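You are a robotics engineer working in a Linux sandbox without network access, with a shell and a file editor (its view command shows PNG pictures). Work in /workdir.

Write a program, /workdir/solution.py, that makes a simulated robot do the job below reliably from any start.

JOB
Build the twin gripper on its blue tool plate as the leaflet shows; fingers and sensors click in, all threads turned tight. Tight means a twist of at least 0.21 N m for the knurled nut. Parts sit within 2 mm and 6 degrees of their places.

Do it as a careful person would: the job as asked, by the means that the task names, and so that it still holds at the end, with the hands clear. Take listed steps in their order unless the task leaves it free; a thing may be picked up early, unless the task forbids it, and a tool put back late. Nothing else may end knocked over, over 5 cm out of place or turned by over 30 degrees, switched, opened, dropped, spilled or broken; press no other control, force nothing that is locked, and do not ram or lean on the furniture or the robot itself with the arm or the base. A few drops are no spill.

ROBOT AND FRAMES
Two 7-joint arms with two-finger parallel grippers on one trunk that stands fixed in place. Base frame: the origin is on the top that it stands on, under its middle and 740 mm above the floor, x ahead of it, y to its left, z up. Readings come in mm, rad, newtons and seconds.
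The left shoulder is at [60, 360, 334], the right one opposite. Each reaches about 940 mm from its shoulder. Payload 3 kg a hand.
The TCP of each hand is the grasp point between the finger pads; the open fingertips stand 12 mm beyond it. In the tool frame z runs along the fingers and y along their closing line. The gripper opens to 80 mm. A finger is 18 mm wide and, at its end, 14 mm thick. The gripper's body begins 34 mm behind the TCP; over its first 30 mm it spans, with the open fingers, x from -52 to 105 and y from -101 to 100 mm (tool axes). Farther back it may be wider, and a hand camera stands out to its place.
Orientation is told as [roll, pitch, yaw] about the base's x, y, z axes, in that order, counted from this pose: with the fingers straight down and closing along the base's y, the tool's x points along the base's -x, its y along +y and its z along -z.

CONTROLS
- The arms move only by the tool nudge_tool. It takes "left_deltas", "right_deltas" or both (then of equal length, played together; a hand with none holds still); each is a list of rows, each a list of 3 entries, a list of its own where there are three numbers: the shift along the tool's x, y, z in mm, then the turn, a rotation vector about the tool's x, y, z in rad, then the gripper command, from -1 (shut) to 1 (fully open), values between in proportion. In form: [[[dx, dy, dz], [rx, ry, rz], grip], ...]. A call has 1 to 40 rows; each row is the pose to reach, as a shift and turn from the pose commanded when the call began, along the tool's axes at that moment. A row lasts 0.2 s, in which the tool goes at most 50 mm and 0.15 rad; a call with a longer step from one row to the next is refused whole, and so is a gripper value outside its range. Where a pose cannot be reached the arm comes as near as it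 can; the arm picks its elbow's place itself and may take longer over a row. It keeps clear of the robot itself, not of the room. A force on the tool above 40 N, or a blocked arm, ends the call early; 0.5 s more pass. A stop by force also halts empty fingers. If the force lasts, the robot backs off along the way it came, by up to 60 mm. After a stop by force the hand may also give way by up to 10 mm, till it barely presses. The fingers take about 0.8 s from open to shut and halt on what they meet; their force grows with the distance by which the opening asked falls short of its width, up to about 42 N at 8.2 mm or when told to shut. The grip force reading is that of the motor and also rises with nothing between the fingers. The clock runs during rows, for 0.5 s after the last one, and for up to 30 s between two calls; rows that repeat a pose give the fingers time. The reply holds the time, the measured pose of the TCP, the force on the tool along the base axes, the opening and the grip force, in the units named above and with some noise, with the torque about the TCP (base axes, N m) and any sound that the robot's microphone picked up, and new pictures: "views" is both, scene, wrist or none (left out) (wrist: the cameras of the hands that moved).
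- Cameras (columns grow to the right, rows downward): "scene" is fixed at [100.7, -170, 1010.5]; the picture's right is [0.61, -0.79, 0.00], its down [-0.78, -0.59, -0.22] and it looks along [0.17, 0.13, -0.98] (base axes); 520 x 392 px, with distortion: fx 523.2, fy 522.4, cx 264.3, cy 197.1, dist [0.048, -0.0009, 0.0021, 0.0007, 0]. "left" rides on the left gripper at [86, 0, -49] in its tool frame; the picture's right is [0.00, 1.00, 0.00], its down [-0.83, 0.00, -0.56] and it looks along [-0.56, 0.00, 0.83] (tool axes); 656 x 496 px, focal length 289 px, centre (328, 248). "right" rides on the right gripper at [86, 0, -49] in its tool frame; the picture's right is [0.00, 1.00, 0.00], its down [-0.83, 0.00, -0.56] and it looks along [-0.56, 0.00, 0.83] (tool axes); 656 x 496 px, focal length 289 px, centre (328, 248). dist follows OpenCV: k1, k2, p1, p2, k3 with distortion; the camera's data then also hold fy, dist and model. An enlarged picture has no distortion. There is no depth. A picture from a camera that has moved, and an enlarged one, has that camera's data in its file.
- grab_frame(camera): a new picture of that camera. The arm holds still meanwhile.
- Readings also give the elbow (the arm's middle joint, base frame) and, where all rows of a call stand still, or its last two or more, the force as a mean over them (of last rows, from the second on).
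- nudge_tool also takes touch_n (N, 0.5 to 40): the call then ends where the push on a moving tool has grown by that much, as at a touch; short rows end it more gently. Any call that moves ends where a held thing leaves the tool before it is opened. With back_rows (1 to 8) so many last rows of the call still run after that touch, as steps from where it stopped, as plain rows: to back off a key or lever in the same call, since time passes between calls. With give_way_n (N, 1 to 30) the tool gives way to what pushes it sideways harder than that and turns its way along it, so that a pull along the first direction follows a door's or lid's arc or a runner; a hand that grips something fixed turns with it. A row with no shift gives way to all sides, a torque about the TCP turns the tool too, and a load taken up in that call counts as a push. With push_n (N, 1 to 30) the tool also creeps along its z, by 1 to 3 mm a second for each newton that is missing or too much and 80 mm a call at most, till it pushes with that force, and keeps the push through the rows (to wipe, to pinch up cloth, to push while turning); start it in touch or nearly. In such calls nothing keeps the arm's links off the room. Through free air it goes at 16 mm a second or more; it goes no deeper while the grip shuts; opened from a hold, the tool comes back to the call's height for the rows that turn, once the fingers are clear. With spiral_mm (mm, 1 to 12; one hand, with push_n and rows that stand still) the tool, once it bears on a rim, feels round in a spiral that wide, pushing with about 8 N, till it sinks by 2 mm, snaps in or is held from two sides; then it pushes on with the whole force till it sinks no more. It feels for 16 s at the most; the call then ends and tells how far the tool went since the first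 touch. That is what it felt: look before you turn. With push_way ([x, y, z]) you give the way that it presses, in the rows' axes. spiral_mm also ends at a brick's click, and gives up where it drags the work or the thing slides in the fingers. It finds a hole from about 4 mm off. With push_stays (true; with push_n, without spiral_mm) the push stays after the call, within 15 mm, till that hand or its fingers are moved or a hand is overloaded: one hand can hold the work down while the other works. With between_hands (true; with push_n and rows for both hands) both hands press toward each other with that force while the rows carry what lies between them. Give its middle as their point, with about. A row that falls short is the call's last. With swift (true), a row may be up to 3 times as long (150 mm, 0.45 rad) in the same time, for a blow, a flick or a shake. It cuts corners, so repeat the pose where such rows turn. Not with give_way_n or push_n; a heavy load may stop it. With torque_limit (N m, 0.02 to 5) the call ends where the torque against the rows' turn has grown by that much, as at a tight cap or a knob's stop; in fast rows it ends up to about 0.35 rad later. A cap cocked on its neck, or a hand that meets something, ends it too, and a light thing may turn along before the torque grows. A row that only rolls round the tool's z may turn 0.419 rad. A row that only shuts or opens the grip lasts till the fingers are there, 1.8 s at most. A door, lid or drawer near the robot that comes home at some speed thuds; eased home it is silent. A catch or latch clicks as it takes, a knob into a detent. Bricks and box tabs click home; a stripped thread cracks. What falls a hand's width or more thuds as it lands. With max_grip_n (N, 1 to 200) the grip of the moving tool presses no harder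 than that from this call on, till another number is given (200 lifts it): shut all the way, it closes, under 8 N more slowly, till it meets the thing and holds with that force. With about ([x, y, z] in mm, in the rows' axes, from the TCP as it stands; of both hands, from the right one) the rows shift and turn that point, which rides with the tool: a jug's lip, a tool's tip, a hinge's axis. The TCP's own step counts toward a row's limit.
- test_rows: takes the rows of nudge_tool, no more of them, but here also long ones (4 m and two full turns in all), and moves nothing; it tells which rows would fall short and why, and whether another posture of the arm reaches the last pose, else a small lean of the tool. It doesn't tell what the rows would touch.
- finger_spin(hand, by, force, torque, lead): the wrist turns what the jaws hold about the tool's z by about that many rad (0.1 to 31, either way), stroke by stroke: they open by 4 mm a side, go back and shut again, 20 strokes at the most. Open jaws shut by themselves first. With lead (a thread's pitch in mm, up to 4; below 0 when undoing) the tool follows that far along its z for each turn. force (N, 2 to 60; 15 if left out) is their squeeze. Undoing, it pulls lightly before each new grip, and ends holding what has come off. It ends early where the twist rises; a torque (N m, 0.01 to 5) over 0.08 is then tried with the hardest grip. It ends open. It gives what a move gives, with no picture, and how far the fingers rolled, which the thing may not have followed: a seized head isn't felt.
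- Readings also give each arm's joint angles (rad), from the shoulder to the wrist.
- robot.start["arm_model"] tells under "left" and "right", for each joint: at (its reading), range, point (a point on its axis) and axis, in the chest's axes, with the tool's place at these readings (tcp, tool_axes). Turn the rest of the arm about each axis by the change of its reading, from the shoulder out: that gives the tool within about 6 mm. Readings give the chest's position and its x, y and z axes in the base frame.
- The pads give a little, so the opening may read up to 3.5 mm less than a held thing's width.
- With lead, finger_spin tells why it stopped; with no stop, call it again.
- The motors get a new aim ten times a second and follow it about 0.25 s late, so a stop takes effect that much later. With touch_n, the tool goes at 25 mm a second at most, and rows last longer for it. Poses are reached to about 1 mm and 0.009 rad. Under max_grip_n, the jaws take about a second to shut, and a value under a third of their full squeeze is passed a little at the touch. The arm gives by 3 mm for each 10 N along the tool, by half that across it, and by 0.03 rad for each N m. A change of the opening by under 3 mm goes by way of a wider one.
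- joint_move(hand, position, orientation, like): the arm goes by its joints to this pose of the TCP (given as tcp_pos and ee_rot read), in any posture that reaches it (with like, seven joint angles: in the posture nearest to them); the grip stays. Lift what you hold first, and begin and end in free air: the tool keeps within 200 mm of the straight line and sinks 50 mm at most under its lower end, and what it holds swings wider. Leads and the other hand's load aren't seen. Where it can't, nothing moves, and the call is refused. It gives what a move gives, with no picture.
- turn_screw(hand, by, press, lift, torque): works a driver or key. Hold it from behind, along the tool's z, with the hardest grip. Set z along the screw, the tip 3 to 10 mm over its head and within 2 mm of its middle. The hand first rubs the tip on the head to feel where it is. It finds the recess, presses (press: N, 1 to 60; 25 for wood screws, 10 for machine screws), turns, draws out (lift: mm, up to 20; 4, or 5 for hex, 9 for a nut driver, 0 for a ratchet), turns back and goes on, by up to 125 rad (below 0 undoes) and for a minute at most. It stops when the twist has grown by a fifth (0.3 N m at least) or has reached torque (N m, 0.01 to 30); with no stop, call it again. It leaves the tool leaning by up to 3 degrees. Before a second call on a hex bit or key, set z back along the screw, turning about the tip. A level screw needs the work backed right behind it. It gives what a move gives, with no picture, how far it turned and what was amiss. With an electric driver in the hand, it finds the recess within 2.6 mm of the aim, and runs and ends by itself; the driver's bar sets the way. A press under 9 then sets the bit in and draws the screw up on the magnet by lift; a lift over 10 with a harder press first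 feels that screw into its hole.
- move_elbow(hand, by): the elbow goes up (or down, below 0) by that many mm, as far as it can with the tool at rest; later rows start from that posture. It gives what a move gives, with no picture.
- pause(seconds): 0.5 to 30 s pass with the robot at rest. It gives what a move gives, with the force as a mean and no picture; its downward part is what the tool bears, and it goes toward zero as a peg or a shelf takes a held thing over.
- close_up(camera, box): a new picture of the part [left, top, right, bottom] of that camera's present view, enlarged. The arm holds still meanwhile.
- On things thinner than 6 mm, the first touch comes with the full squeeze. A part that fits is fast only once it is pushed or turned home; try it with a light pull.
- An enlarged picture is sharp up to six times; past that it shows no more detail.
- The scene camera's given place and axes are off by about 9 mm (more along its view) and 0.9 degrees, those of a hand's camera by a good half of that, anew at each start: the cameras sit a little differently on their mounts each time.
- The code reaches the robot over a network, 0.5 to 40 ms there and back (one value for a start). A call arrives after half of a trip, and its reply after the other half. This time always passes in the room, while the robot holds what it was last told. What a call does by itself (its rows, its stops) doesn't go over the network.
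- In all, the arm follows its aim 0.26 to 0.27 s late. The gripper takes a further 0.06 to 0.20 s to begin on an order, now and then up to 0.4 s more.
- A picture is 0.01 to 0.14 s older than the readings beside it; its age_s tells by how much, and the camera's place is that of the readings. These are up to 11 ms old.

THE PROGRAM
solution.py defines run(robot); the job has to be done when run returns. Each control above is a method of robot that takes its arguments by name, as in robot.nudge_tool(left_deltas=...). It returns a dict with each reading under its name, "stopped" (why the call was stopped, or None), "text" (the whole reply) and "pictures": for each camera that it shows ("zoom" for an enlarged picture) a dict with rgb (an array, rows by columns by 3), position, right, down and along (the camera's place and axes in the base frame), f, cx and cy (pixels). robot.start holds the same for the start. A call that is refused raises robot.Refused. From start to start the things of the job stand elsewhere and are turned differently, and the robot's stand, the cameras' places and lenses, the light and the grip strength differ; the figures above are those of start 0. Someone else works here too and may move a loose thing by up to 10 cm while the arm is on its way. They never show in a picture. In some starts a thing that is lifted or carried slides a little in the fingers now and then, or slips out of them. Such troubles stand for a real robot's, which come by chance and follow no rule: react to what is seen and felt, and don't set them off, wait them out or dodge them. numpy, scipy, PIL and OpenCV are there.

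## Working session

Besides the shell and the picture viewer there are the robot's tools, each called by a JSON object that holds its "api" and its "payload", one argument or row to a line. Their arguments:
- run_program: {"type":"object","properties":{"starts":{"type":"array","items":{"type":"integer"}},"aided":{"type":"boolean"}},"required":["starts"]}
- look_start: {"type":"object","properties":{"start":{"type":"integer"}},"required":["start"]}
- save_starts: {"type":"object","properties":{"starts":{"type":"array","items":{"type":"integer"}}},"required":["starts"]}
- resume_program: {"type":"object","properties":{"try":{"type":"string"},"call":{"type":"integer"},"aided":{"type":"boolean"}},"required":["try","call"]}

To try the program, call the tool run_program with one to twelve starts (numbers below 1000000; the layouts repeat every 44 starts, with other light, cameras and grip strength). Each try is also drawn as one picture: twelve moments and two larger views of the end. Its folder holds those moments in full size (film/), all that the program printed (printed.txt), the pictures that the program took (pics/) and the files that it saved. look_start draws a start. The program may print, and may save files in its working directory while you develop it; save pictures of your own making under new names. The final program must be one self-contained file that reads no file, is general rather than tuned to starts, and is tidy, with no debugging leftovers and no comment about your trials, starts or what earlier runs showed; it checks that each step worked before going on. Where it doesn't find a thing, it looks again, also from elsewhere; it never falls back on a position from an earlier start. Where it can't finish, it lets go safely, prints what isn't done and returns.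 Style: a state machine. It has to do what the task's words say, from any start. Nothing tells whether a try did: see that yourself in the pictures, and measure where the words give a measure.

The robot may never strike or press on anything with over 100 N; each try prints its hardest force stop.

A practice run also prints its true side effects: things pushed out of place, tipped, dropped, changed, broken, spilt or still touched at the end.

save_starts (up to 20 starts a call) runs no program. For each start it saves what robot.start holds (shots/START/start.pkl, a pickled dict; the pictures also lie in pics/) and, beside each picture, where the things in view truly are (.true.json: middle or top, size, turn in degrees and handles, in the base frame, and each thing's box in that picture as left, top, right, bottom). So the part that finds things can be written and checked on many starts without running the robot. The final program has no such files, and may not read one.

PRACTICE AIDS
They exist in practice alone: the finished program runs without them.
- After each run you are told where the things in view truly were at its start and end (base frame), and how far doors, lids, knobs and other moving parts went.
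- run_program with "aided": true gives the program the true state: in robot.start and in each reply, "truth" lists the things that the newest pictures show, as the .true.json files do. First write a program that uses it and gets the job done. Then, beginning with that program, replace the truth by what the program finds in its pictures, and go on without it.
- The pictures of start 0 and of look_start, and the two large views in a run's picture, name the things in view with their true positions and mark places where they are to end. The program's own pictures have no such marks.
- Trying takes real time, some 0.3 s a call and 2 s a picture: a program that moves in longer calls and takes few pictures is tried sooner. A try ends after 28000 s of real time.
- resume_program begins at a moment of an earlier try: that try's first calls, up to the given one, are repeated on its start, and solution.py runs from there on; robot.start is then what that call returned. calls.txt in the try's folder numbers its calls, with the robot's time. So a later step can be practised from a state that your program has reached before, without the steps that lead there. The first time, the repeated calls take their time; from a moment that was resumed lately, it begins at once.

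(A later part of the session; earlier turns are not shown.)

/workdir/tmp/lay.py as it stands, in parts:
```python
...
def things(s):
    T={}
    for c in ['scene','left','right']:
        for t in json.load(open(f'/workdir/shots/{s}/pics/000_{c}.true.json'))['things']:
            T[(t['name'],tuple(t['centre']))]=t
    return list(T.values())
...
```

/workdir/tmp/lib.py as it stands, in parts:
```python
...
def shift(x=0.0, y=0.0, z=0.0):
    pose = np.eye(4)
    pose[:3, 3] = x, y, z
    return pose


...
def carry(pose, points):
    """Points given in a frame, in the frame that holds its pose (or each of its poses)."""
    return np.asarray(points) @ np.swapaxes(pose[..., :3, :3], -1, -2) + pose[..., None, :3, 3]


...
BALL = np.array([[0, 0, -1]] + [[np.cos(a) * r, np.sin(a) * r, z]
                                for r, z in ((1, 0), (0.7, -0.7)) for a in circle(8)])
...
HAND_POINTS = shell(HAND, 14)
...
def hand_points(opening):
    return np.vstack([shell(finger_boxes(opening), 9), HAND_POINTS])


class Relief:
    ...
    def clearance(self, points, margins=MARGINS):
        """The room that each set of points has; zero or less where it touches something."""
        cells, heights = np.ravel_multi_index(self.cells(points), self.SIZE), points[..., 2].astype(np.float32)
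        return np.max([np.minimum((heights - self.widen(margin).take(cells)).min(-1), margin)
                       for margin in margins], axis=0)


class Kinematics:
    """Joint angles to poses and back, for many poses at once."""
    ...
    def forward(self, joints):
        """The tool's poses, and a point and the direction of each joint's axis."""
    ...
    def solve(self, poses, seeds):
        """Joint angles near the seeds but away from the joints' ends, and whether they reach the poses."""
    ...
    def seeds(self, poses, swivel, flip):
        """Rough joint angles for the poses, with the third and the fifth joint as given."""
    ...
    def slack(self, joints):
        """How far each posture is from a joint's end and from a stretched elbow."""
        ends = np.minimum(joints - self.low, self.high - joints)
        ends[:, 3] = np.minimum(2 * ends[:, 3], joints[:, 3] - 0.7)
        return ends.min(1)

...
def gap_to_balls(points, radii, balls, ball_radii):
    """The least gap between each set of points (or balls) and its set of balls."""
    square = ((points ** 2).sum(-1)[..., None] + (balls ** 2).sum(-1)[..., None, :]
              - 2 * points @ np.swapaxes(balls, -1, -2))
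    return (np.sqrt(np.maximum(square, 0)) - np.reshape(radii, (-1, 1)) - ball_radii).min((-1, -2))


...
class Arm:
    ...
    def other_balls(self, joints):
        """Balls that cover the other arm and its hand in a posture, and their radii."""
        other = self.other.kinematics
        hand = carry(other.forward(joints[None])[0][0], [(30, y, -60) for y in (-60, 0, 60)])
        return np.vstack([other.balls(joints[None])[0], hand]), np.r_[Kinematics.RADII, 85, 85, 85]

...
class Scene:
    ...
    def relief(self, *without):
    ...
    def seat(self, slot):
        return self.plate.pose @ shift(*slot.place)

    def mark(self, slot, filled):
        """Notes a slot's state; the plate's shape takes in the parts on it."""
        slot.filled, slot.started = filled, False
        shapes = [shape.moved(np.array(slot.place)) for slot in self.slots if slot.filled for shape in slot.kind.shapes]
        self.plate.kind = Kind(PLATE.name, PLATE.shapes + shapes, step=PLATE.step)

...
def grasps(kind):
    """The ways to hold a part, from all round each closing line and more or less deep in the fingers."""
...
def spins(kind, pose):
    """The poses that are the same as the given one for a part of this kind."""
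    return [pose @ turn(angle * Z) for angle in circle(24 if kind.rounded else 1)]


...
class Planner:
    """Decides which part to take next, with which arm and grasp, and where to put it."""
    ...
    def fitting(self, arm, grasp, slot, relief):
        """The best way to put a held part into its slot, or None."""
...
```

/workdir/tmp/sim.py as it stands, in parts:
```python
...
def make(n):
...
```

```bash
cd /workdir && cat src/c_vision.py src/f_search.py; cat dev_log.py dev_record.py build.py tmp/sim.py tmp/fit.py
```

```text
# ---------------------------------------------------------------- pictures

PICTURE = np.array([656.0, 496.0])
FOCAL = 289.0
MAT_COLOUR = np.array([-0.31, -0.2, 4.7], np.float32)
CAMERA = shift(86, 0, -49) @ turn(-0.595 * Y) @ turn(np.pi / 2 * Z)  # in the tool frame


def edge_field(image, floor):
    """Per pixel the clear edge that runs there, as cos and sin of twice its normal's angle."""
    dx, dy = (cv2.Sobel(image, cv2.CV_32F, *order, scale=1 / 8) for order in ((1, 0), (0, 1)))
    xx, yy, xy = (cv2.GaussianBlur((a * b).sum(2), (0, 0), 0.6) for a, b in ((dx, dx), (dy, dy), (dx, dy)))
    return np.dstack([xx - yy, 2 * xy]) / (xx + yy + floor ** 2)[..., None]


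def sample(image, pixels):
    """An image's values at an array of pixels; zero outside of it."""
    flat = pixels.reshape(-1, 2).astype(np.float32)
    padded = np.resize(flat, (len(flat) // 1000 + 1, 1000, 2))
    values = cv2.remap(image, padded, None, cv2.INTER_LINEAR)
    return values.reshape(-1, *image.shape[2:])[:len(flat)].reshape(pixels.shape[:-1] + image.shape[2:])


def ramp(values, none, full):
    """Zero at one bound and beyond, one at the other bound and beyond."""
    return np.clip((values - none) / (full - none), 0, 1)


class View:
    """One picture of a hand camera."""

    def __init__(self, picture, arm, past_load=False):
        self.arm, self.opening = arm, arm.width
        self.covered = [arm.load] if past_load and len(arm.load) else []
        self.rgb = picture['rgb']
        self.focal, self.centre = picture['f'], np.array([picture['cx'], picture['cy']]) - 0.5
        self.reported = shift(*picture['position'])
        axes = np.array([picture['right'], picture['down'], picture['along']]).T
        self.reported[:3, :3] = Rotation.from_matrix(axes).as_matrix()
        self.tool = self.reported @ inverse(CAMERA)
        colours = self.colours()[::4, ::4]
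        greenish = (abs(colours - MAT_COLOUR) < (0.15, 0.15, 1.2)).all(-1)
        if greenish.mean() > 0.25 and self.focal < 1.5 * FOCAL:
            arm.mat_colour = np.median(colours[greenish], axis=0)

    @property
    def pose(self):
        return self.reported @ self.arm.mount

    @property
    def eye(self):
        return self.pose[:3, 3]

    def project(self, points):
        seen = carry(inverse(self.pose), points)
        return seen[..., :2] / np.maximum(seen[..., 2:], 1) * self.focal + self.centre

    def scale(self, point):
        """Pixels per mm at a point."""
        return self.focal / max((point - self.eye) @ self.pose[:3, 2], 1)

    def colours(self):
        """Per pixel the logarithms of red over green, of blue over green and of green."""
        red, green, blue = cv2.split(np.log(cv2.GaussianBlur(self.rgb.astype(np.float32), (0, 0), 0.7) + 4))
        return np.dstack([red - green, blue - green, green])

    def paints(self):
        """Per pixel how well it matches each paint (0 to 255), judged against the mat's colour."""
        red, blue, light = cv2.split(self.colours() - self.arm.mat_colour)
        matches = {
            'mat': ramp(np.hypot(red, blue), 0.12, 0.06) * ramp(light, -1.6, -1.1),
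            'grey': ramp(np.hypot(red - 0.3, blue - 0.13), 0.22, 0.13) * ramp(light, -1.3, -0.8),
            'dark': ramp(light, -0.3, -0.8),
            'blue': ramp(blue - red, 0.15, 0.4) * ramp(blue, 0.15, 0.3),
            'green': ramp(red, -0.15, -0.4) * ramp(blue, 0.2, 0.0),
            'orange': ramp(red, 0.48, 0.62) * ramp(blue, 0.0, -0.2),
            'yellow': ramp(blue, -0.15, -0.35) * ramp(abs(red - 0.38), 0.25, 0.15) * ramp(light, -0.8, -0.4),
            'brass': ramp(blue - 0.4 * red, -0.1, -0.25) * ramp(abs(red - 0.3), 0.5, 0.38)}
        return (255 * np.dstack([matches[paint] for paint in PAINTS])).astype(np.uint8)

    def tone(self):
        return cv2.GaussianBlur(np.sqrt(self.rgb.astype(np.float32)), (0, 0), 0.6)

    def edge_field(self):
        return edge_field(self.tone, 0.25)

    def free(self):
        """One where the picture is not covered by the hand itself."""
        mask = np.ones(self.rgb.shape[:2], np.uint8)
        for points in [box.corners for box in finger_boxes(self.opening) + HAND[:1]] + self.covered:
            points = carry(self.tool, points + 1.2 * np.sign(points - points.mean(0)))
            cv2.fillConvexPoly(mask, cv2.convexHull(self.project(points).round().astype(np.int32)), 0)
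        return cv2.erode(mask, np.ones((5, 5), np.uint8), borderValue=0)

    def sees(self, points, others=()):
        """Which points show in the picture, with other things standing in the way."""
        seen = sample(self.free, self.project(points)) > 0
        for other in others:
            if seen.any():
                to_other = inverse(other.pose)
                seen[seen] = ~other.kind.blocks(carry(to_other, points[seen]), carry(to_other, [self.eye])[0])
        return seen

    def edges_of(self, kind, pose, others=()):
        """The edge samples of a thing that show in this picture, in its own frame."""
        edges = kind.visible_edges(carry(inverse(pose), [self.eye])[0])
        points = carry(pose, edges[:, :3])
        return edges[self.sees(points + 1.2 * unit(self.eye - points), others)]

    def edge_support(self, kind, pose, others):
        """For each edge sample in view, how clearly the picture has an edge along it."""
        edges = self.edges_of(kind, pose, others)
        points, directions = carry(pose, edges[:, :3]), edges[:, 3:] @ pose[:3, :3].T
        du, dv = unit(self.project(points + 0.1 * directions) - self.project(points)).T
        normals = unit(np.cross(points - self.eye, directions))
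        found = sample(self.edge_field, self.project(points + np.array([-0.5, 0, 0.5])[:, None, None] * normals))
        return np.max(found[..., 0] * (dv ** 2 - du ** 2) - found[..., 1] * 2 * du * dv, axis=0)

    def paint_support(self, kind, pose, others):
        """For each patch in view, how well it has its paint. Bare metal mirrors the mat unless it faces up."""
        patches = kind.visible_patches(carry(inverse(pose), [self.eye])[0])
        points, normals = carry(pose, patches[:, :3]), patches[:, 3:6] @ pose[:3, :3].T
        paints = patches[:, 6].astype(int)
        keep = ((paints > PAINTS.index('dark')) | (normals[:, 2] > 0.6)) & self.sees(points + 0.5 * normals, others)
        return sample(self.paints, self.project(points[keep]))[np.arange(keep.sum()), paints[keep]] / 255

    def find_edges(self, points, directions, reach):
        """For each edge sample a plane through the eye and the picture's nearest edge, and a weight."""
        normals = unit(np.cross(points - self.eye, directions))
        pixel = 1 / self.scale(points.mean(0))
        reach = max(reach, 1.3 * pixel)
        step = max(0.5 * pixel, reach / 12)
        offsets = np.arange(-np.ceil(reach / step) - 2, np.ceil(reach / step) + 3) * step
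        grid = points[:, None] + normals[:, None] * offsets[:, None]
        profile = np.mean([sample(self.tone, self.project(grid + along * directions[:, None]))
                           for along in (-0.6, 0, 0.6)], axis=0)
        slope = np.linalg.norm(profile[:, 2:] - profile[:, :-2], axis=2)
        before, here, after = slope[:, :-2], slope[:, 1:-1], slope[:, 2:]
        offsets = offsets[2:-2]
        appeal = np.where((here >= before) & (here > after), np.sqrt(here), 0) * np.exp(-(offsets / reach) ** 2)
        best = np.arange(len(points)), appeal.argmax(1)
        bend = np.maximum(2 * here[best] - before[best] - after[best], 1e-6)
        offset = offsets[best[1]] + step * np.clip((after[best] - before[best]) / bend / 2, -0.5, 0.5)
        weight = (appeal[best] > 0) * here[best] ** 2 / (here[best] ** 2 + 0.5 ** 2)
        return unit(np.cross(points + normals * offset[:, None] - self.eye, directions)), weight


def fit(kind, views, model, spreads, reaches, others=()):
    """The numbers for which model(numbers, view), a pose, lays a thing's edges on the pictures'."""
    spreads = np.asarray(spreads, float)
    numbers = np.zeros(len(spreads))
    for reach in reaches:
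        found = []
        for view in views:
            pose = model(numbers, view)
            edges = view.edges_of(kind, pose, others)
            if len(edges) > 5:
                points = carry(pose, edges[:, :3])
                normals, weights = view.find_edges(points, edges[:, 3:] @ pose[:3, :3].T, reach)
                slopes = [((carry(model(numbers + 1e-3 * change, view), edges[:, :3]) - points) * normals).sum(1)
                          for change in np.diag(spreads)]
                noise = np.full(len(points), np.hypot(0.15, 0.4 / view.scale(points.mean(0))))
                found.append(np.c_[((points - view.eye) * normals).sum(1), weights, noise, 1e3 * np.array(slopes).T])
        if not found:
            break
        found = np.vstack(found)
        (misses, weights, noise), slopes = found[:, :3].T, found[:, 3:]
        step = np.zeros(len(spreads))
        for _ in range(5):
            trust = weights / noise ** 2 / (1 + ((misses + slopes @ step) / np.maximum(noise, reach / 4)) ** 2) / 6
            step = -np.linalg.solve(slopes.T @ (slopes * trust[:, None]) + np.eye(len(spreads)),
                                    slopes.T @ (misses * trust) + numbers / spreads)
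        numbers = numbers + step * spreads
    return numbers


# ---------------------------------------------------------------- finding things

@dataclass(eq=False)
class Thing:
    kind: Kind
    pose: np.ndarray
    rating: float = 0.0

    @property
    def middle(self):
        return carry(self.pose, [self.kind.middle])[0]

    @property
    def points(self):
        return carry(self.pose, self.kind.points)

    def overlaps(self, other):
        if np.linalg.norm(self.middle - other.middle) > self.kind.radius + other.kind.radius:
            return False
        small, large = sorted((self, other), key=lambda thing: thing.kind.radius)
        return large.kind.holds(carry(inverse(large.pose), small.points), 0.3).mean() > 0.2


def rate(kind, pose, views, others=()):
    """How well the pictures bear out a thing at a pose: about 0.8 if it is there, None if it is hidden."""
    edges = np.concatenate([view.edge_support(kind, pose, others) for view in views])
    paints = np.concatenate([view.paint_support(kind, pose, others) for view in views])
    if len(edges) < 20 or len(paints) < 4:
        return None
    return float(np.sqrt(max(edges.mean(), 0) * paints.mean()))


def refine(thing, views, others=(), freedom=(3, 3, 0, 0, 0, 0.15), reaches=(3, 2, 1.2, 1)):
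    """The thing shifted and turned about its middle, within the freedom, to fit the pictures."""
    middle = thing.middle
    free = np.flatnonzero(freedom)

    def model(numbers, _=None):
        six = np.zeros(6)
        six[free] = numbers
        return shift(*middle) @ twist(six) @ shift(*-middle) @ thing.pose

    views = [view for view in views if view.sees(carry(thing.pose, thing.kind.coarse)).any()]
    if not views:
        return Thing(thing.kind, thing.pose)
    pose = model(fit(thing.kind, views, model, np.array(freedom)[free], reaches, others))
    return Thing(thing.kind, pose, rate(thing.kind, pose, views, others) or 0.0)


class Volume:
    """The mean of what several pictures show at each point of a grid above the table."""
    LEVEL = 4.0
    LEVELS = 18
    BORDER = 56  # cells
    FULL = 16    # the whole number that stands for one in the maps

    def __init__(self, views, low, high):
        first, last = (np.array(Relief.cells(np.array(corner))) for corner in (low, high))
        self.window = tuple(slice(a, b) for a, b in zip(first, last))
        self.places = np.dstack([place[self.window] for place in Relief.places()])
        self.shape = self.places.shape[:2]
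        self.views, self.layer = views, functools.cache(self.make_layer)

    def paint(self, name, height):
        inner = slice(self.BORDER, -self.BORDER)
        return self.layer(round(height / self.LEVEL))[PAINTS.index(name), inner, inner] / self.FULL

    def make_layer(self, level):
        """One map for each paint and two for the edges, with a blank border."""
        points = np.dstack([self.places, np.full(self.shape, level * self.LEVEL)])
        total, count = np.zeros(self.shape + (len(PAINTS) + 2,), np.float32), np.zeros(self.shape, np.float32)
        for view in self.views:
            pixels = view.project(points)
            seen = cv2.erode(sample(view.free, pixels), np.ones((3, 3), np.uint8))
            paints, edges = sample(view.paints, pixels) / np.float32(255), edge_field(sample(view.tone, pixels), 0.35)
            total += np.dstack([paints, edges]) * seen[..., None]
            count += seen
        maps = np.moveaxis(np.rint(self.FULL * total / (count[..., None] + 0.2)), -1, 0).astype(np.int16)
        return np.pad(maps, ((0, 0), (self.BORDER,) * 2, (self.BORDER,) * 2))

    def gather(self, points, channels, weights):
        """For a thing at each place, the weighted sum of the maps at its samples."""
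        cells = np.rint(points / (Relief.CELL, Relief.CELL, self.LEVEL)).astype(int)
        cells = np.clip(cells + (self.BORDER, self.BORDER, 0), 0, (2 * self.BORDER, 2 * self.BORDER, self.LEVELS - 1))
        total = np.zeros(self.shape, np.int16)
        for (i, j, level), channel, weight in zip(cells, channels, np.rint(self.FULL * weights).astype(np.int16)):
            if weight:
                total += weight * self.layer(int(level))[channel, i:i + self.shape[0], j:j + self.shape[1]]
        return total / np.float32(self.FULL ** 2)

    def match(self, kind, pose):
        """For each place how well the thing would fit there, as seen from above."""
        eye = carry(inverse(pose), [(0, 0, 3000)])[0]
        edges, patches = kind.visible_edges(eye), kind.visible_patches(eye)
        edges, patches = edges[::len(edges) // 90 + 1], patches[::len(patches) // 50 + 1]
        points, (dx, dy, _) = carry(pose, edges[:, :3]), pose[:3, :3] @ edges[:, 3:].T
        channels = np.repeat([len(PAINTS), len(PAINTS) + 1], len(edges))
        along = self.gather(np.vstack([points, points]), channels, np.r_[dx ** 2 - dy ** 2, -2 * dx * dy])
        painted = self.gather(carry(pose, patches[:, :3]), patches[:, 6].astype(int), np.ones(len(patches)))
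        return np.sqrt(np.maximum(along, 0) * painted / len(edges) / len(patches))

    def candidates(self, kind, rest, count):
        """The likeliest poses for a thing that rests in the given way."""
        upright = kind.rounded and abs(rest[2, 2]) > 0.9
        poses = [turn(yaw * Z) @ rest for yaw in circle(1 if upright else int(np.clip(kind.radius, 16, 60)) // 2 * 2)]
        scores = np.array([self.match(kind, pose) for pose in poses])
        best = scores.max(0)
        peaks = np.argwhere((best == ndimage.maximum_filter(best, 7)) & (best > 0.2))
        peaks = sorted(map(tuple, peaks), key=lambda peak: -best[peak])[:count]
        return [Thing(kind, shift(*self.places[peak]) @ poses[scores[:, peak[0], peak[1]].argmax()], best[peak])
                for peak in peaks]


CAP = 4200
LOG = open('log.txt', 'w')
def note(*a): print(*a, file=LOG, flush=True)
def sixs(p): v = untwist(p); return f'{v[:3]} {np.degrees(v[3:]).round(1)}'

def run(robot):
    robot = Recorder(robot)
    b = Builder(robot)
    t00 = time.time(); events = []
    def true_near(kind, mid):
        return min((t for t in robot.last.get('truth') or [] if t['name'] == kind.name), key=lambda t: np.linalg.norm(t['centre'] - mid), default=None)
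    step0 = b.step
    def step(state):
        robot.tag = state.__name__; t0 = time.time()
        note(f'== {state.__name__} call {len(robot.log)} t={robot.last["t"]:.0f} real={t0-t00:.0f}')
        if t0 - t00 > CAP: note('   !! CAP'); events.append('CAP'); return None
        if state.__name__ in ('choose', 'inspect', 'finish'):
            S = b.scene
            pickle.dump(dict(start={k: v for k, v in robot.start.items() if k != 'pictures'}, things=[(t.kind.name, t.pose) for t in S.things], heights=S.fixtures.heights, open_mat=S.open_mat,
                             slots=[(s.filled, s.started) for s in S.slots], arms=[a.side for a in b.planner.arms]), open('scene.pkl' if b.moves == 0 else 'last.pkl', 'wb'))
        nxt = step0(state)
        if state.__name__ == 'choose' and nxt == b.approach:
            p, q = b.pick, b.place
            note(f'   PLAN {p.arm.side} {p.thing.kind.name} at {p.thing.middle.round()} up{p.thing.pose[2,2]:.1f} lean {np.degrees(p.grasp.lean):.0f} w{p.grasp.width} open {p.opening} m{p.merit:.2f} q{p.hover.round(1)} -> {q.slot or ("stand" if q.holder else q.pose[:2,3].round())} m{q.merit:.2f} stroke {np.degrees(q.stroke):.0f} cpu {time.time()-t0:.0f}')
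        if state.__name__ in ('take_stock', 'find'):
            note('   stock', ' '.join(f'{t.kind.name.replace(" finger", "").split()[-1]}{t.rating:.2f}' for t in b.scene.things), 'missing', [k.name for k in PARTS if b.scene.missing(k) > 0])
        if state.__name__ == 'calibrate':
            pickle.dump({a.side: a.mount for a in b.planner.arms}, open('mounts.pkl', 'wb'))
            note('   mounts', [(a.side, sixs(a.mount)) for a in b.planner.arms])
        return nxt
    b.step = step
    play0 = Arm.play
    def play(arm, rows, **kw):
        ok = play0(arm, rows, **kw)
        tail = [l for l in arm.text.split('chest axes')[-1].split('\n')[1:] if not l.startswith('stop')]
        if robot.tag in ('insert', 'start_nut', 'screw', 'tighten', 'release', 'set_down', 'press') or tail or (arm.stopped):
            rel = ''
            if b.place: rel = ('part-place ' + str(((arm.pose @ b.held) - b.place.pose)[:3, 3].round(1))) if b.held is not None else 'tool ' + str((lambda v: np.r_[v[:3], 57.3 * v[3:]].round(1))(untwist(inverse(b.place.pose @ b.pick.grasp.pose) @ arm.pose)))
            note(f'   mv#{len(robot.log)-1}', ' '.join(f'{k[:5]}{v:.3g}' for k, v in kw.items()), rel, 'F', arm.force.round(1), f'w{arm.width:.1f} sq{arm.squeeze:.0f}', (arm.stopped or '').replace('stopped in ', '').replace(' hand)', ')').replace('the force on the tool changed by as much as', 'touch')[:50], *[l[:70] for l in tail])
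        return ok
    Arm.play = play
    hold0 = b.sight_hold
    def sight_hold(view):
        r = hold0(view)
        v = untwist(b.held @ inverse(b.gripped)); mid = carry(view.tool @ b.held, [b.kind.middle])[0]; tr = true_near(b.kind, mid)
        note(f'      hold {np.r_[v[:3], v[3:] * 57.3].round(1)} s={r:.2f}', f'true-est {(tr["centre"] - mid).round(1)} tilt {tr["tilt"]}' if tr else '')
        return r
    b.sight_hold = sight_hold
    follow0 = b.follow_holder
    def follow_holder(view, part):
        h = b.place.holder; p0 = h.pose
        try: follow0(view, part)
        finally:
            v = untwist(inverse(p0) @ h.pose)
            note(f'      {h.kind.name[-5:]} d {v[:2].round(1)} {v[5] * 57.3:.1f} r={h.rating:.2f}')
    b.follow_holder = follow_holder
    hole0 = Scene.in_hole
    def in_hole(s, kind, seat, depth, views):
        t = hole0(s, kind, seat, depth, views); tr = true_near(kind, t.middle)
        note(f'      seated {kind.name} dz {t.pose[2, 3] - seat[2, 3]:.2f} r={t.rating:.2f}', f'true {tr["foot_top_z"]} yaw {tr["yaw"]} off {np.linalg.norm((tr["centre"] - t.middle)[:2]):.0f}' if tr else '')
        return t
    Scene.in_hole = in_hole
    lose0 = Scene.lose
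    def lose(s, thing):
        tr = true_near(thing.kind, thing.middle)
        note('   LOST', thing.kind.name, thing.middle.round(), f'true {tr["centre"]} tilt {tr["tilt"]}' if tr else '')
        lose0(s, thing)
    Scene.lose = lose
    import builtins
    def say(*a, **k):
        if 'file' not in k: note('   !!', *a)
        else: builtins.print(*a, **k)
    globals()['print'] = say
    try:
        b.run()
    except Exception:
        note(traceback.format_exc()); builtins.print(traceback.format_exc()[-150:])
    robot.save()
    builtins.print(f'filled {sum(s.filled for s in b.scene.slots)} moves {b.moves} troubles {b.troubles} real={time.time()-t00:.0f}', *events)


# ---------------------------------------------------------------- development only
import pickle, time, traceback
np.set_printoptions(suppress=True, precision=2, linewidth=200)


class Recorder:
    def __init__(self, robot):
        self.robot, self.start, self.Refused, self.log = robot, robot.start, robot.Refused, []
        self.last = dict(robot.start)
        self.log.append(('start', {}, self.pack(robot.start), ''))
        self.tag = ''

    def pack(self, reply):
        out = dict(reply)
        out['pictures'] = {k: {**p, 'rgb': cv2.imencode('.png', p['rgb'])[1].tobytes()} for k, p in (reply.get('pictures') or {}).items()}
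        return out

    def __getattr__(self, name):
        def call(**kw):
            try:
                reply = getattr(self.robot, name)(**kw)
            except self.Refused as x:
                self.log.append((name, kw, str(x), self.tag))
                raise
            self.log.append((name, kw, self.pack(reply), self.tag))
            self.last.update(reply)
            return reply
        return call

    def save(self):
        pickle.dump(self.log, open('log.pkl', 'wb'))
import sys,glob
# usage: build.py [extra files...]  -> solution.py
s=''.join(open(f).read() for f in sorted(glob.glob('/workdir/src/*.py'))+sys.argv[1:])
open('/workdir/solution.py','w').write(s); compile(s,'solution.py','exec'); print(len(s.split('\n')),'lines')
# planner-only simulation on saved scenes: N (tmp/scenes/N.pkl) or a path
from data import *
ALL={k.name:k for k in PARTS+(PLATE,FINGER_STAND,SENSOR_STAND)}
def make(n):
    d=pickle.load(open(n if '/' in n else f'/workdir/tmp/scenes/{n}.pkl','rb'))
    f=Fake(); f.start=d['start']; arms=[Arm(f,x) for x in('left','right')]; arms[0].other,arms[1].other=arms[1],arms[0]
    S=Scene(); S.fixtures=Relief(d['heights']); S.open_mat=d['open_mat']; T=[Thing(ALL[k],p) for k,p in d['things']]
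    S.plate=T[0]; S.loose=[t for t in T if t.kind in PARTS]; S.stands=[t for t in T[1:] if t.kind not in PARTS]
    for sl,(f,s) in zip(S.slots,d.get('slots',())):
        if f: S.mark(sl,True)
        sl.started=s
    return [a for a in arms if a.side in d.get('arms',('left','right'))],S
if __name__=='__main__':
  for n in sys.argv[1:]:
    arms,S=make(n); P=Planner(S,arms); out=[]; t0=time.time(); slow=0
    while S.due() and len(out)<24:
        t1=time.time(); pick,place=P.next_move(S.due()); slow=max(slow,time.time()-t1)
        if not pick:
            sl=S.due()[0]; th=min([t for t in S.loose if t.kind is sl.kind],key=lambda t:len(P.picks(t,S.relief(t),grasps(t.kind))))
            out.append(f'STUCK({sl},picks {len(P.picks(th,S.relief(th),grasps(th.kind)))} at {th.middle.round()})'); S.loose.remove(th); S.mark(sl,True); continue
        S.loose.remove(pick.thing); tilt=np.degrees(np.arccos(-np.clip((pick.pose@pick.grasp.pose)[2,2],-1,1)))
        out.append(f"{pick.arm.side[0]}{pick.thing.kind.name.split()[-1 if 'finger' not in pick.thing.kind.name else 0][:3]}{'' if place.slot else '>stand' if place.holder else '>set'}{f'L{np.degrees(pick.grasp.lean):.0f}' if pick.grasp.lean>.01 else ''}:{pick.merit*100:.0f}/{place.merit*100:.0f}"+(f's{np.degrees(place.stroke):.0f}' if place.stroke else ''))
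        if len(sys.argv)<3: print(out[-1],round(time.time()-t1,1),flush=True)
        if place.slot: S.mark(place.slot,True)
        else: S.loose.append(Thing(pick.thing.kind,place.pose))
    print(n,f'{time.time()-t0:.0f}s/{slow:.0f}s',' '.join(out),flush=True)
from sim import *
for n in sys.argv[1:]:
  for H in (75,32):
    Planner.HOVER=H
    arms,S=make(n); P=Planner(S,arms); loose=S.loose; S.loose=[]; out=[]
    for sl in S.slots:
        R=S.relief()
        ms=[max([g.merit*pl.merit for g in grasps(sl.kind) if g.lean<.01 and (pl:=P.fitting(a,g,sl,R))],default=0) for a in arms]
        out.append(f'{sl.kind.name.replace(" finger","").split()[-1][:3]} {ms[0]*100:.0f}/{ms[1]*100:.0f}'); S.mark(sl,True)
    print(n,H,untwist(S.plate.pose)[[0,1,5]].round(1),' '.join(out),flush=True)
```

```bash
cd /workdir && cat tmp/data.py tmp/lay.py tmp/ed.py; ls tmp/scenes; cat > tmp/pl.py <<'E'
from lay import *
import numpy as np
for s in range(44):
    T=things(s)
    p=[t for t in T if t['name']=='tool plate'][0]
    l=[t for t in T if 'leaflet' in t['name']]
    print(s,p['centre'],p['yaw'],[(x['centre'],x['yaw']) for x in l])
E
PYTHONPATH=tmp python tmp/pl.py
```

```text
import sys,pickle,glob,time; sys.path.insert(0,'/workdir')
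import numpy as np,cv2
src=''.join(open(f).read() for f in sorted(glob.glob('/workdir/src/*.py')))
open('/workdir/tmp/lib.py','w').write(src)
from lib import *
np.set_printoptions(suppress=True, precision=2, linewidth=200)
KINDS_BY_NAME={k.name:k for k in (PLATE,BUSH,BODY,NUT,SENSOR,VEE,FLAT)}
class Fake:
    Refused=Exception
def load(path):
    log=pickle.load(open(f'/workdir/runs/{path}/log.pkl','rb'))
    f=Fake(); f.start=log[0][2]; arms={s:Arm(f,s) for s in('left','right')}; arms['left'].other,arms['right'].other=arms['right'],arms['left']
    views=[];T={}
    for i,(name,kw,r,tag) in enumerate(log):
        if not isinstance(r,dict): continue
        for t in r.get('truth') or []: T[t['name'],tuple(t['centre'])]=t
        if 'left_tcp_pos' in r:
            for a in arms.values(): a.read(r)
        if name in('grab_frame','close_up'):
            p=dict(list(r['pictures'].values())[0]); p['rgb']=cv2.imdecode(np.frombuffer(p['rgb'],np.uint8),1)
            v=View(p,arms[kw['camera']]); v.tag=tag; v.truth=r.get('truth'); v.n=i; views.append(v)
    return arms,views,list(T.values())
def true_pose(t):
    k=KINDS_BY_NAME[t['name']]
    return shift(t['centre'][0],t['centre'][1],t['foot_top_z'][0])@turn(np.radians(t['yaw'])*Z)@k.rests[0]
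def overlay(v,items,at=None,size=None,out=240,others=()):
    im=v.rgb[:,:,::-1]
    if at is None: M=np.array([[1,0,0],[0,1,0.]]); dim=(656,496)
    else:
        u=v.project([at])[0]; s=out/(size*v.scale(np.array(at))); M=np.array([[s,0,out/2-s*u[0]],[0,s,out/2-s*u[1]]]); dim=(out,out)
    im=cv2.warpAffine(im,M,dim,flags=cv2.INTER_CUBIC)
    for k,pose in items:
        e=v.edges_of(k,pose,others)
        for u in v.project(carry(pose,e[:,:3]))@M[:,:2].T+M[:,2]: cv2.circle(im,tuple((u*16).round().astype(int)),10,(255,0,255),-1,cv2.LINE_AA,4)
    return im[::-1,::-1].copy()
def sheet(ims,cols,name='/workdir/tmp/a.png'):
    ims=list(ims)+[ims[0]*0]*(-len(ims)%cols)
    cv2.imwrite(name,np.vstack([np.hstack(ims[i:i+cols]) for i in range(0,len(ims),cols)]))
SETS=['013_start0','013_start30']+[f'014_start{s}' for s in (19,21,38,12,4,40,47,13,16,46)]
import json,glob
def things(s):
    T={}
    for c in ['scene','left','right']:
        for t in json.load(open(f'/workdir/shots/{s}/pics/000_{c}.true.json'))['things']:
            T[(t['name'],tuple(t['centre']))]=t
    return list(T.values())
if __name__=='__main__':
  import collections
  R=collections.defaultdict(list)
  for s in range(46):
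    T=things(s)
    cnt=collections.Counter(t['name'] for t in T)
    p=[t for t in T if t['name']=='tool plate']
    l=[t for t in T if t['name']=='leaflet']
    odd=[(t['name'],t['centre'],t['size'],t['yaw'],t['tilt']) for t in T if t['tilt']!=0 or (t['foot_top_z'][0]!=0 and 'sleeve'!=t['name'][-6:])]
    print(s,[(q['centre'][:2],q['yaw']) for q in p],[(q['centre'][:2],q['yaw']) for q in l],sum(v for k,v in cnt.items() if k in('centring bush','gripper body','knurled nut','vee finger','flat finger','sleeve sensor')),odd)
    for t in T: R[t['name']].append(t['centre'])
  import numpy as np
  for k,v in R.items(): print(k,len(v),np.min(v,0),np.max(v,0))
def sub(path, old, new, count=1):
    s=open('/workdir/src/'+path).read(); assert s.count(old)>=1, (path, old[:70]); open('/workdir/src/'+path,'w').write(s.replace(old,new,count))
def between(path, start, end, new):
    s=open('/workdir/src/'+path).read(); a=s.index(start); b=s.index(end,a) if end else len(s); open('/workdir/src/'+path,'w').write(s[:a]+new+s[b:])
0.pkl
12.pkl
13.pkl
16.pkl
19.pkl
2.pkl
21.pkl
3.pkl
30.pkl
38.pkl
4.pkl
40.pkl
0 [330.0, -79.0, 14.0] -84.0 [([612.0, -107.0, 133.0], -90.0)]
1 [181.0, -67.0, 14.0] -167.0 [([620.0, -120.0, 133.0], -90.0)]
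2 [381.0, -72.0, 14.0] 2.0 [([596.0, -32.0, 133.0], -89.0)]
3 [202.0, -199.0, 14.0] 100.0 [([624.0, -160.0, 133.0], -90.0)]
4 [265.0, -222.0, 14.0] -115.0 [([612.0, -349.0, 133.0], -88.0)]
5 [425.0, -67.0, 14.0] 86.0 [([614.0, -64.0, 133.0], -89.0)]
6 [309.0, -110.0, 14.0] -90.0 [([611.0, -130.0, 133.0], -90.0)]
7 [190.0, 154.0, 14.0] -18.0 [([624.0, -60.0, 133.0], -90.0)]
8 [336.0, -67.0, 14.0] -92.0 [([599.0, -90.0, 133.0], -84.0)]
9 [426.0, 97.0, 14.0] 88.0 [([612.0, -47.0, 133.0], -92.0)]
10 [206.0, -38.0, 14.0] 23.0 [([624.0, -60.0, 133.0], -90.0)]
11 [350.0, -43.0, 14.0] -91.0 [([603.0, -74.0, 133.0], -88.0)]
12 [347.0, -25.0, 14.0] 103.0 [([598.0, 40.0, 133.0], -94.0)]
13 [138.0, -182.0, 14.0] -148.0 [([617.0, -167.0, 133.0], -90.0)]
14 [353.0, -53.0, 14.0] -133.0 [([618.0, -80.0, 133.0], -90.0)]
15 [309.0, 22.0, 14.0] 178.0 [([611.0, -43.0, 133.0], -92.0)]
16 [302.0, -119.0, 14.0] 167.0 [([607.0, -28.0, 133.0], -93.0)]
17 [369.0, -63.0, 14.0] 9.0 [([611.0, 9.0, 133.0], -90.0)]
18 [324.0, -43.0, 14.0] -86.0 [([613.0, -50.0, 133.0], -91.0)]
19 [363.0, -502.0, 14.0] 87.0 [([624.0, 230.0, 133.0], -90.0)]
20 [291.0, -106.0, 14.0] -96.0 [([594.0, -145.0, 133.0], -87.0)]
21 [252.0, -93.0, 14.0] -90.0 [([574.0, -110.0, 133.0], -90.0)]
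22 [313.0, 81.0, 14.0] 85.0 [([608.0, -91.0, 133.0], -91.0)]
23 [305.0, -113.0, 14.0] 82.0 [([605.0, -140.0, 133.0], -88.0)]
24 [301.0, -46.0, 14.0] -85.0 [([624.0, -60.0, 133.0], -90.0)]
25 [361.0, -40.0, 14.0] 180.0 [([603.0, -139.0, 133.0], -87.0)]
26 [383.0, -84.0, 14.0] -154.0 [([611.0, -69.0, 133.0], -88.0)]
27 [192.0, -75.0, 14.0] -1.0 [([601.0, -12.0, 133.0], -94.0)]
28 [325.0, -92.0, 14.0] -84.0 [([590.0, -86.0, 133.0], -89.0)]
29 [253.0, -4.0, 14.0] -175.0 [([624.0, -60.0, 133.0], -90.0)]
30 [211.0, -41.0, 14.0] 123.0 [([574.0, -60.0, 133.0], -90.0)]
31 [240.0, -38.0, 14.0] 9.0 [([624.0, -60.0, 133.0], -90.0)]
32 [254.0, -137.0, 14.0] 167.0 [([589.0, -52.0, 133.0], -91.0)]
33 [340.0, -99.0, 14.0] 154.0 [([616.0, -62.0, 133.0], -88.0)]
34 [190.0, -54.0, 14.0] -154.0 [([613.0, -41.0, 133.0], -89.0)]
35 [385.0, -86.0, 14.0] -173.0 [([622.0, -150.0, 133.0], -90.0)]
36 [369.0, -74.0, 14.0] -178.0 [([573.0, -57.0, 133.0], -90.0)]
37 [402.0, -64.0, 14.0] 93.0 [([613.0, -202.0, 133.0], -89.0)]
38 [239.0, -34.0, 14.0] 14.0 [([574.0, -60.0, 133.0], -90.0)]
39 [210.0, -48.0, 14.0] -74.0 [([619.0, -15.0, 133.0], -89.0)]
40 [313.0, -234.0, 14.0] -74.0 [([624.0, -260.0, 133.0], -90.0)]
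41 [198.0, -157.0, 14.0] 93.0 [([619.0, -166.0, 133.0], -89.0)]
42 [327.0, 9.0, 14.0] -110.0 [([611.0, -76.0, 133.0], -92.0)]
43 [195.0, -215.0, 14.0] 5.0 [([624.0, -260.0, 133.0], -90.0)]
```

View /workdir/start0/pics/000_scene.png

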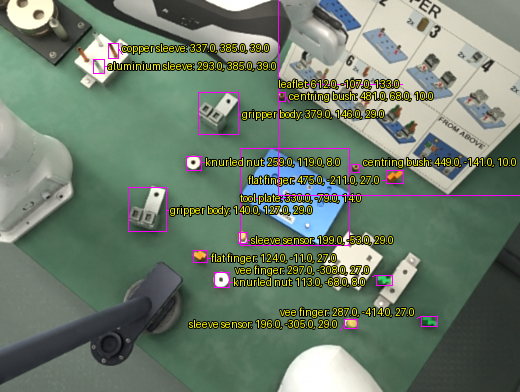

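```bash
cd /workdir && cat > tmp/why.py <<'E'
from sim import *
def parts(a,poses,R,opening,rise):
    K=a.kinematics; others=a.other_balls(Kinematics.PARKED); rows=[]
    hand=carry(poses,hand_points(opening))
    h_rel=R.clearance(hand); h_oth=gap_to_balls(hand[:,::3],0,*others)-a.APART
    for sw,fl,sh in a.STYLES+[(s*1.3,0,1) for s in (-1,1)]:
        low,ok=K.solve(poses,K.seeds(poses,sw,fl)); high,ok2=K.solve(shift(z=rise)@poses,low)
        for i in np.flatnonzero(ok):
            r=[]
            for q in (low[i:i+1],high[i:i+1]):
                balls,radii=K.balls(q),Kinematics.RADII; tr,wr,li=K.TRUNK,K.WRIST,slice(5,None)
                skin=(balls[:,li,None]+radii[li,None,None]*BALL).reshape(1,-1,3); hd=carry(K.forward(q)[0],HAND_POINTS[::3])
                r.append([R.clearance(skin)[0],gap_to_balls(balls[:,li],radii[li],*others)[0]-12,gap_to_balls(balls[:,wr],radii[wr],balls[:,tr],radii[tr])[0]-12,gap_to_balls(hd,0,balls[:,tr],radii[tr])[0]-12,K.slack(q)[0]*100-10])
            r=np.array(r); rows.append((min(h_rel[i],h_oth[i],r.min() if ok2[i] else -50),i,sw,fl,h_rel[i],h_oth[i],r[0].round(),r[1].round(),ok2[i],low[i].round(1)))
    return sorted(rows,key=lambda r:-r[0])
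for n in sys.argv[1:]:
    arms,S=make(n); P=Planner(S,arms); S.loose=[]
    for sl in S.slots:
        R=S.relief()
        m=max([g.merit*pl.merit for a in arms for g in grasps(sl.kind) if g.lean<.01 and (pl:=P.fitting(a,g,sl,R))],default=0)
        if m<0.05:
            print(n,sl,S.seat(sl)[:3,3].round(),round(m,2))
            for a in arms:
                best=[]
                for g in grasps(sl.kind):
                    if g.lean<.01 and g.merit>=.6: best+=parts(a,np.array(spins(sl.kind,S.seat(sl)))@g.pose,R,g.width+7,75)[:1]
                for r in sorted(best,key=lambda r:-r[0])[:1]: print('   ',a.side,f'min {r[0]:.0f} i{r[1]} style {r[2]},{r[3]} hand rel {r[4]:.0f} oth {r[5]:.0f} [rel,oth,wrist-trunk,hand-trunk,slack]',*r[6:])
        S.mark(sl,True)
E
cd tmp && time python why.py 13 3 4 2 19
```

```text
13 the centring bush on the right [  99. -219.    3.] 0
    left min -18 i5 style 0.7,0 hand rel 1 oth -16 [rel,oth,wrist-trunk,hand-trunk,slack] [  8.   8. 326. 392.  94.] [  2. -18. 312. 393. 111.] True [ 1.1  0.7  0.4  2.  -0.5  0.5 -1. ]
    right min -23 i5 style 0,2.3 hand rel 1 oth 394 [rel,oth,wrist-trunk,hand-trunk,slack] [ 24. 285.  25. -23.   7.] [ 24. 318. -21. -23.  -7.] True [ 1.7  0.2 -0.1  2.9  2.7  0.1  1.8]
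13 the gripper body on the right [  99. -219.   12.] 0
    left min -15 i0 style 0,-1.2 hand rel 16 oth -9 [rel,oth,wrist-trunk,hand-trunk,slack] [  8.  -7. 325. 402. 102.] [  2. -15. 318. 391. 115.] True [ 1.1  0.6  0.4  2.1 -0.4  0.5 -0.8]
    right min -15 i0 style 0,2.3 hand rel 18 oth 431 [rel,oth,wrist-trunk,hand-trunk,slack] [ 24. 308.  25. -15.  -4.] [ 24. 317.  -6.  -7.  -7.] True [ 1.4  0.1  0.3  3.   2.5 -0.  -3. ]
13 the knurled nut on the right [  70. -173.   20.] 0
    left min -1619 i18 style 0,0 hand rel -16 oth 24 [rel,oth,wrist-trunk,hand-trunk,slack] [-1619.    46.   315.   353.    14.] [-1588.    35.   287.   329.    16.] True [ 1.9  0.5 -0.3  2.2  0.4  0.4  1.8]
    right min -50 i0 style -0.7,0 hand rel 8 oth 387 [rel,oth,wrist-trunk,hand-trunk,slack] [ 24. 327.  54.  26.  11.] [ 14. 284.  64.  43.  -7.] False [ 1.3  0.2 -0.1  2.9 -2.2 -0.   1.3]
13 the sleeve sensor on the right [ 117. -248.    4.] 0
    left min -44 i17 style 1.3,0 hand rel -22 oth -10 [rel,oth,wrist-trunk,hand-trunk,slack] [ 24. -39. 373. 426.   5.] [  8. -44. 382. 431.  14.] True [ 1.2  0.6  0.2  2.  -0.3  0.6  1.9]
13 the vee finger on the right [ 109. -212.   61.] 0
    left min -15 i0 style 1.3,0 hand rel 24 oth 3 [rel,oth,wrist-trunk,hand-trunk,slack] [ 14. -15. 294. 378. 107.] [  4.  -7. 296. 356. 122.] True [ 0.8  0.6  0.7  2.1 -0.6  0.7 -0.7]
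    right min -50 i0 style 0,2.3 hand rel 19 oth 380 [rel,oth,wrist-trunk,hand-trunk,slack] [ 24. 316. -21.  19.  -6.] [ 24. 309.   3.  -1.  -7.] False [ 2.2 -0.1 -0.8  3.   2.8 -0.3 -2. ]
13 the flat finger on the right [  88. -225.   61.] 0
    left min -1523 i0 style 0,0 hand rel 2 oth -15 [rel,oth,wrist-trunk,hand-trunk,slack] [-1523.   -20.   371.   409.   106.] [-1507.   -12.   372.   410.   122.] True [ 1.5  0.5  0.   2.1 -0.   0.6 -1.1]
    right min -50 i0 style 0,-2.3 hand rel 2 oth 391 [rel,oth,wrist-trunk,hand-trunk,slack] [ 24. 360. -29.   5.  -4.] [-1432.   366.    -5.    -3.    -7.] False [ 0.5 -0.1  0.7  3.  -2.8 -0.3 -2.9]
3 the centring bush on the left [ 199. -253.    3.] 0
    left min -21 i1 style 0.7,0 hand rel 1 oth -10 [rel,oth,wrist-trunk,hand-trunk,slack] [ 24.   5. 409. 440.  10.] [ 24. -21. 411. 447.  17.] True [ 1.2  0.7  0.1  1.9 -0.1  0.6  1.9]
    right min -18 i4 style 0,-1.2 hand rel 4 oth 464 [rel,oth,wrist-trunk,hand-trunk,slack] [ 24. 449.  52.  12.  14.] [ 24. 412. -18.   9.  -7.] True [ 0.2  0.2  0.1  2.9 -2.4  0.   1.5]
3 the gripper body on the left [ 199. -253.   12.] 0
    left min -18 i0 style 1.3,0 hand rel 21 oth 5 [rel,oth,wrist-trunk,hand-trunk,slack] [ 24. -11. 374. 446.  17.] [ 24. -18. 371. 440.  24.] True [ 0.9  0.7  0.4  1.9 -0.4  0.6  1.8]
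    right min -50 i0 style 0,-2.3 hand rel 14 oth 438 [rel,oth,wrist-trunk,hand-trunk,slack] [ 24. 420.  52.   3.  13.] [ 24. 403.  63.  70.  -7.] False [ 0.8  0.2 -0.4  2.9 -2.5 -0.1 -2. ]
3 the sleeve sensor on the left [ 164. -259.    4.] 0
    left min -42 i1 style 0.7,0 hand rel 2 oth -30 [rel,oth,wrist-trunk,hand-trunk,slack] [ 24. -37. 405. 443.   6.] [ 24. -42. 415. 448.  14.] True [ 1.3  0.6  0.1  1.9 -0.1  0.6  1.9]
    right min -50 i0 style 0,-2.3 hand rel 8 oth 439 [rel,oth,wrist-trunk,hand-trunk,slack] [ 24. 421.  23.  -8.   1.] [ 24. 409.  34.  -5.  -7.] False [ 0.7  0.1 -0.2  3.  -2.7 -0.1 -3.3]
3 the vee finger on the left [ 201. -265.   61.] 0
    left min -26 i0 style 0.7,0 hand rel 24 oth -8 [rel,oth,wrist-trunk,hand-trunk,slack] [ 24. -26. 370. 488.  65.] [ 24. -18. 373. 480.  60.] True [ 0.8  0.6  0.5  1.9 -0.5  0.8 -2.9]
    right min -50 i0 style 0,2.3 hand rel 19 oth 481 [rel,oth,wrist-trunk,hand-trunk,slack] [ 24. 381. -25.  -2.   8.] [ 14. 380.  -0. -23.  -7.] False [ 2.  -0.2 -1.2  2.9  2.5 -0.3 -3.5]
3 the flat finger on the left [ 197. -240.   61.] 0
    left min -16 i0 style 0.7,0 hand rel 2 oth -4 [rel,oth,wrist-trunk,hand-trunk,slack] [ 24. -16. 352. 470.  65.] [ 24.  -8. 355. 462.  59.] True [ 0.8  0.6  0.6  1.9 -0.5  0.7 -2.9]
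    right min -50 i0 style 0,2.3 hand rel 2 oth 463 [rel,oth,wrist-trunk,hand-trunk,slack] [ 24. 362. -15.  -2.  10.] [ 24. 364.  11. -11.  -7.] False [ 2.  -0.2 -1.1  2.9  2.6 -0.4 -3.4]
4 the knurled nut on the right [ 205. -251.   20.] 0
    left min -15 i15 style 1.3,0 hand rel -4 oth -4 [rel,oth,wrist-trunk,hand-trunk,slack] [ 24.   0. 389. 441.   8.] [ 24. -15. 391. 448.  17.] True [ 1.1  0.7  0.3  1.9 -0.3  0.6  1.9]
    right min -13 i11 style 1.3,0 hand rel 8 oth 437 [rel,oth,wrist-trunk,hand-trunk,slack] [ 24. 360.  59.   1.   7.] [ 24. 370. -13.   1.   6.] True [ 0.9  0.2  0.1  3.   2.3 -0.  -0.5]
2 the knurled nut on the right [ 434. -113.   20.] 0
    left min -6 i9 style 0,0 hand rel -6 oth 260 [rel,oth,wrist-trunk,hand-trunk,slack] [ 24. 190. 387. 416.  28.] [ 24. 178. 391. 423.  29.] True [ 0.9  0.6 -0.   2.   0.   0.5  1.7]
    right min -6 i9 style 0,0 hand rel -6 oth 397 [rel,oth,wrist-trunk,hand-trunk,slack] [ 24. 349. 233. 259.  72.] [ 24. 341. 234. 262.  83.] True [ 0.6  0.4  0.   2.5  0.   0.2 -0.2]
2 the sleeve sensor on the right [432. -24.   4.] 0
    left min -22 i4 style 0,0 hand rel -22 oth 298 [rel,oth,wrist-trunk,hand-trunk,slack] [ 24. 246. 321. 348.  91.] [ 24. 241. 321. 351. 107.] True [ 0.8  0.4  0.   2.3 -0.   0.4  0.3]
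    right min -22 i4 style 0,0 hand rel -22 oth 340 [rel,oth,wrist-trunk,hand-trunk,slack] [ 24. 281. 288. 320.  75.] [ 24. 276. 287. 323.  75.] True [0.7 0.4 0.  2.4 0.  0.4 1.2]
19 the gripper body on the right [ 353. -450.   12.] 0
    right min 1 i0 style -1.3,0 hand rel 16 oth 684 [rel,oth,wrist-trunk,hand-trunk,slack] [ 24. 546.  29. 123.  14.] [ 24. 375.  54.  99.   1.] True [ 1.9 -0.2 -2.4  2.9 -0.9  0.1 -1.2]
19 the sleeve sensor on the right [ 318. -448.    4.] 0
    right min -5 i13 style 0,-2.3 hand rel 4 oth 643 [rel,oth,wrist-trunk,hand-trunk,slack] [ 24. 510. 120. 140.  16.] [ 24. 461.  84.  93.  -5.] True [ 0.2  0.4 -0.7  2.6 -2.3 -0.3 -1.5]
19 the vee finger on the right [ 352. -463.   61.] 0
    right min 6 i0 style 1.3,0 hand rel 24 oth 683 [rel,oth,wrist-trunk,hand-trunk,slack] [ 24. 385.  49.  96.   6.] [ 24. 288.  67.  93.  11.] True [-1.3 -0.3  1.2  3.   0.8  0.4 -2.4]
19 the flat finger on the right [ 354. -438.   61.] 0
    right min 2 i0 style 1.3,0 hand rel 2 oth 640 [rel,oth,wrist-trunk,hand-trunk,slack] [ 24. 406.  44. 125.   3.] [ 24. 300.  60. 105.   6.] True [-1.3 -0.2  1.2  3.   0.8  0.3  0.8]
real	0m45.050s
user	0m45.146s
sys	0m0.088s
```

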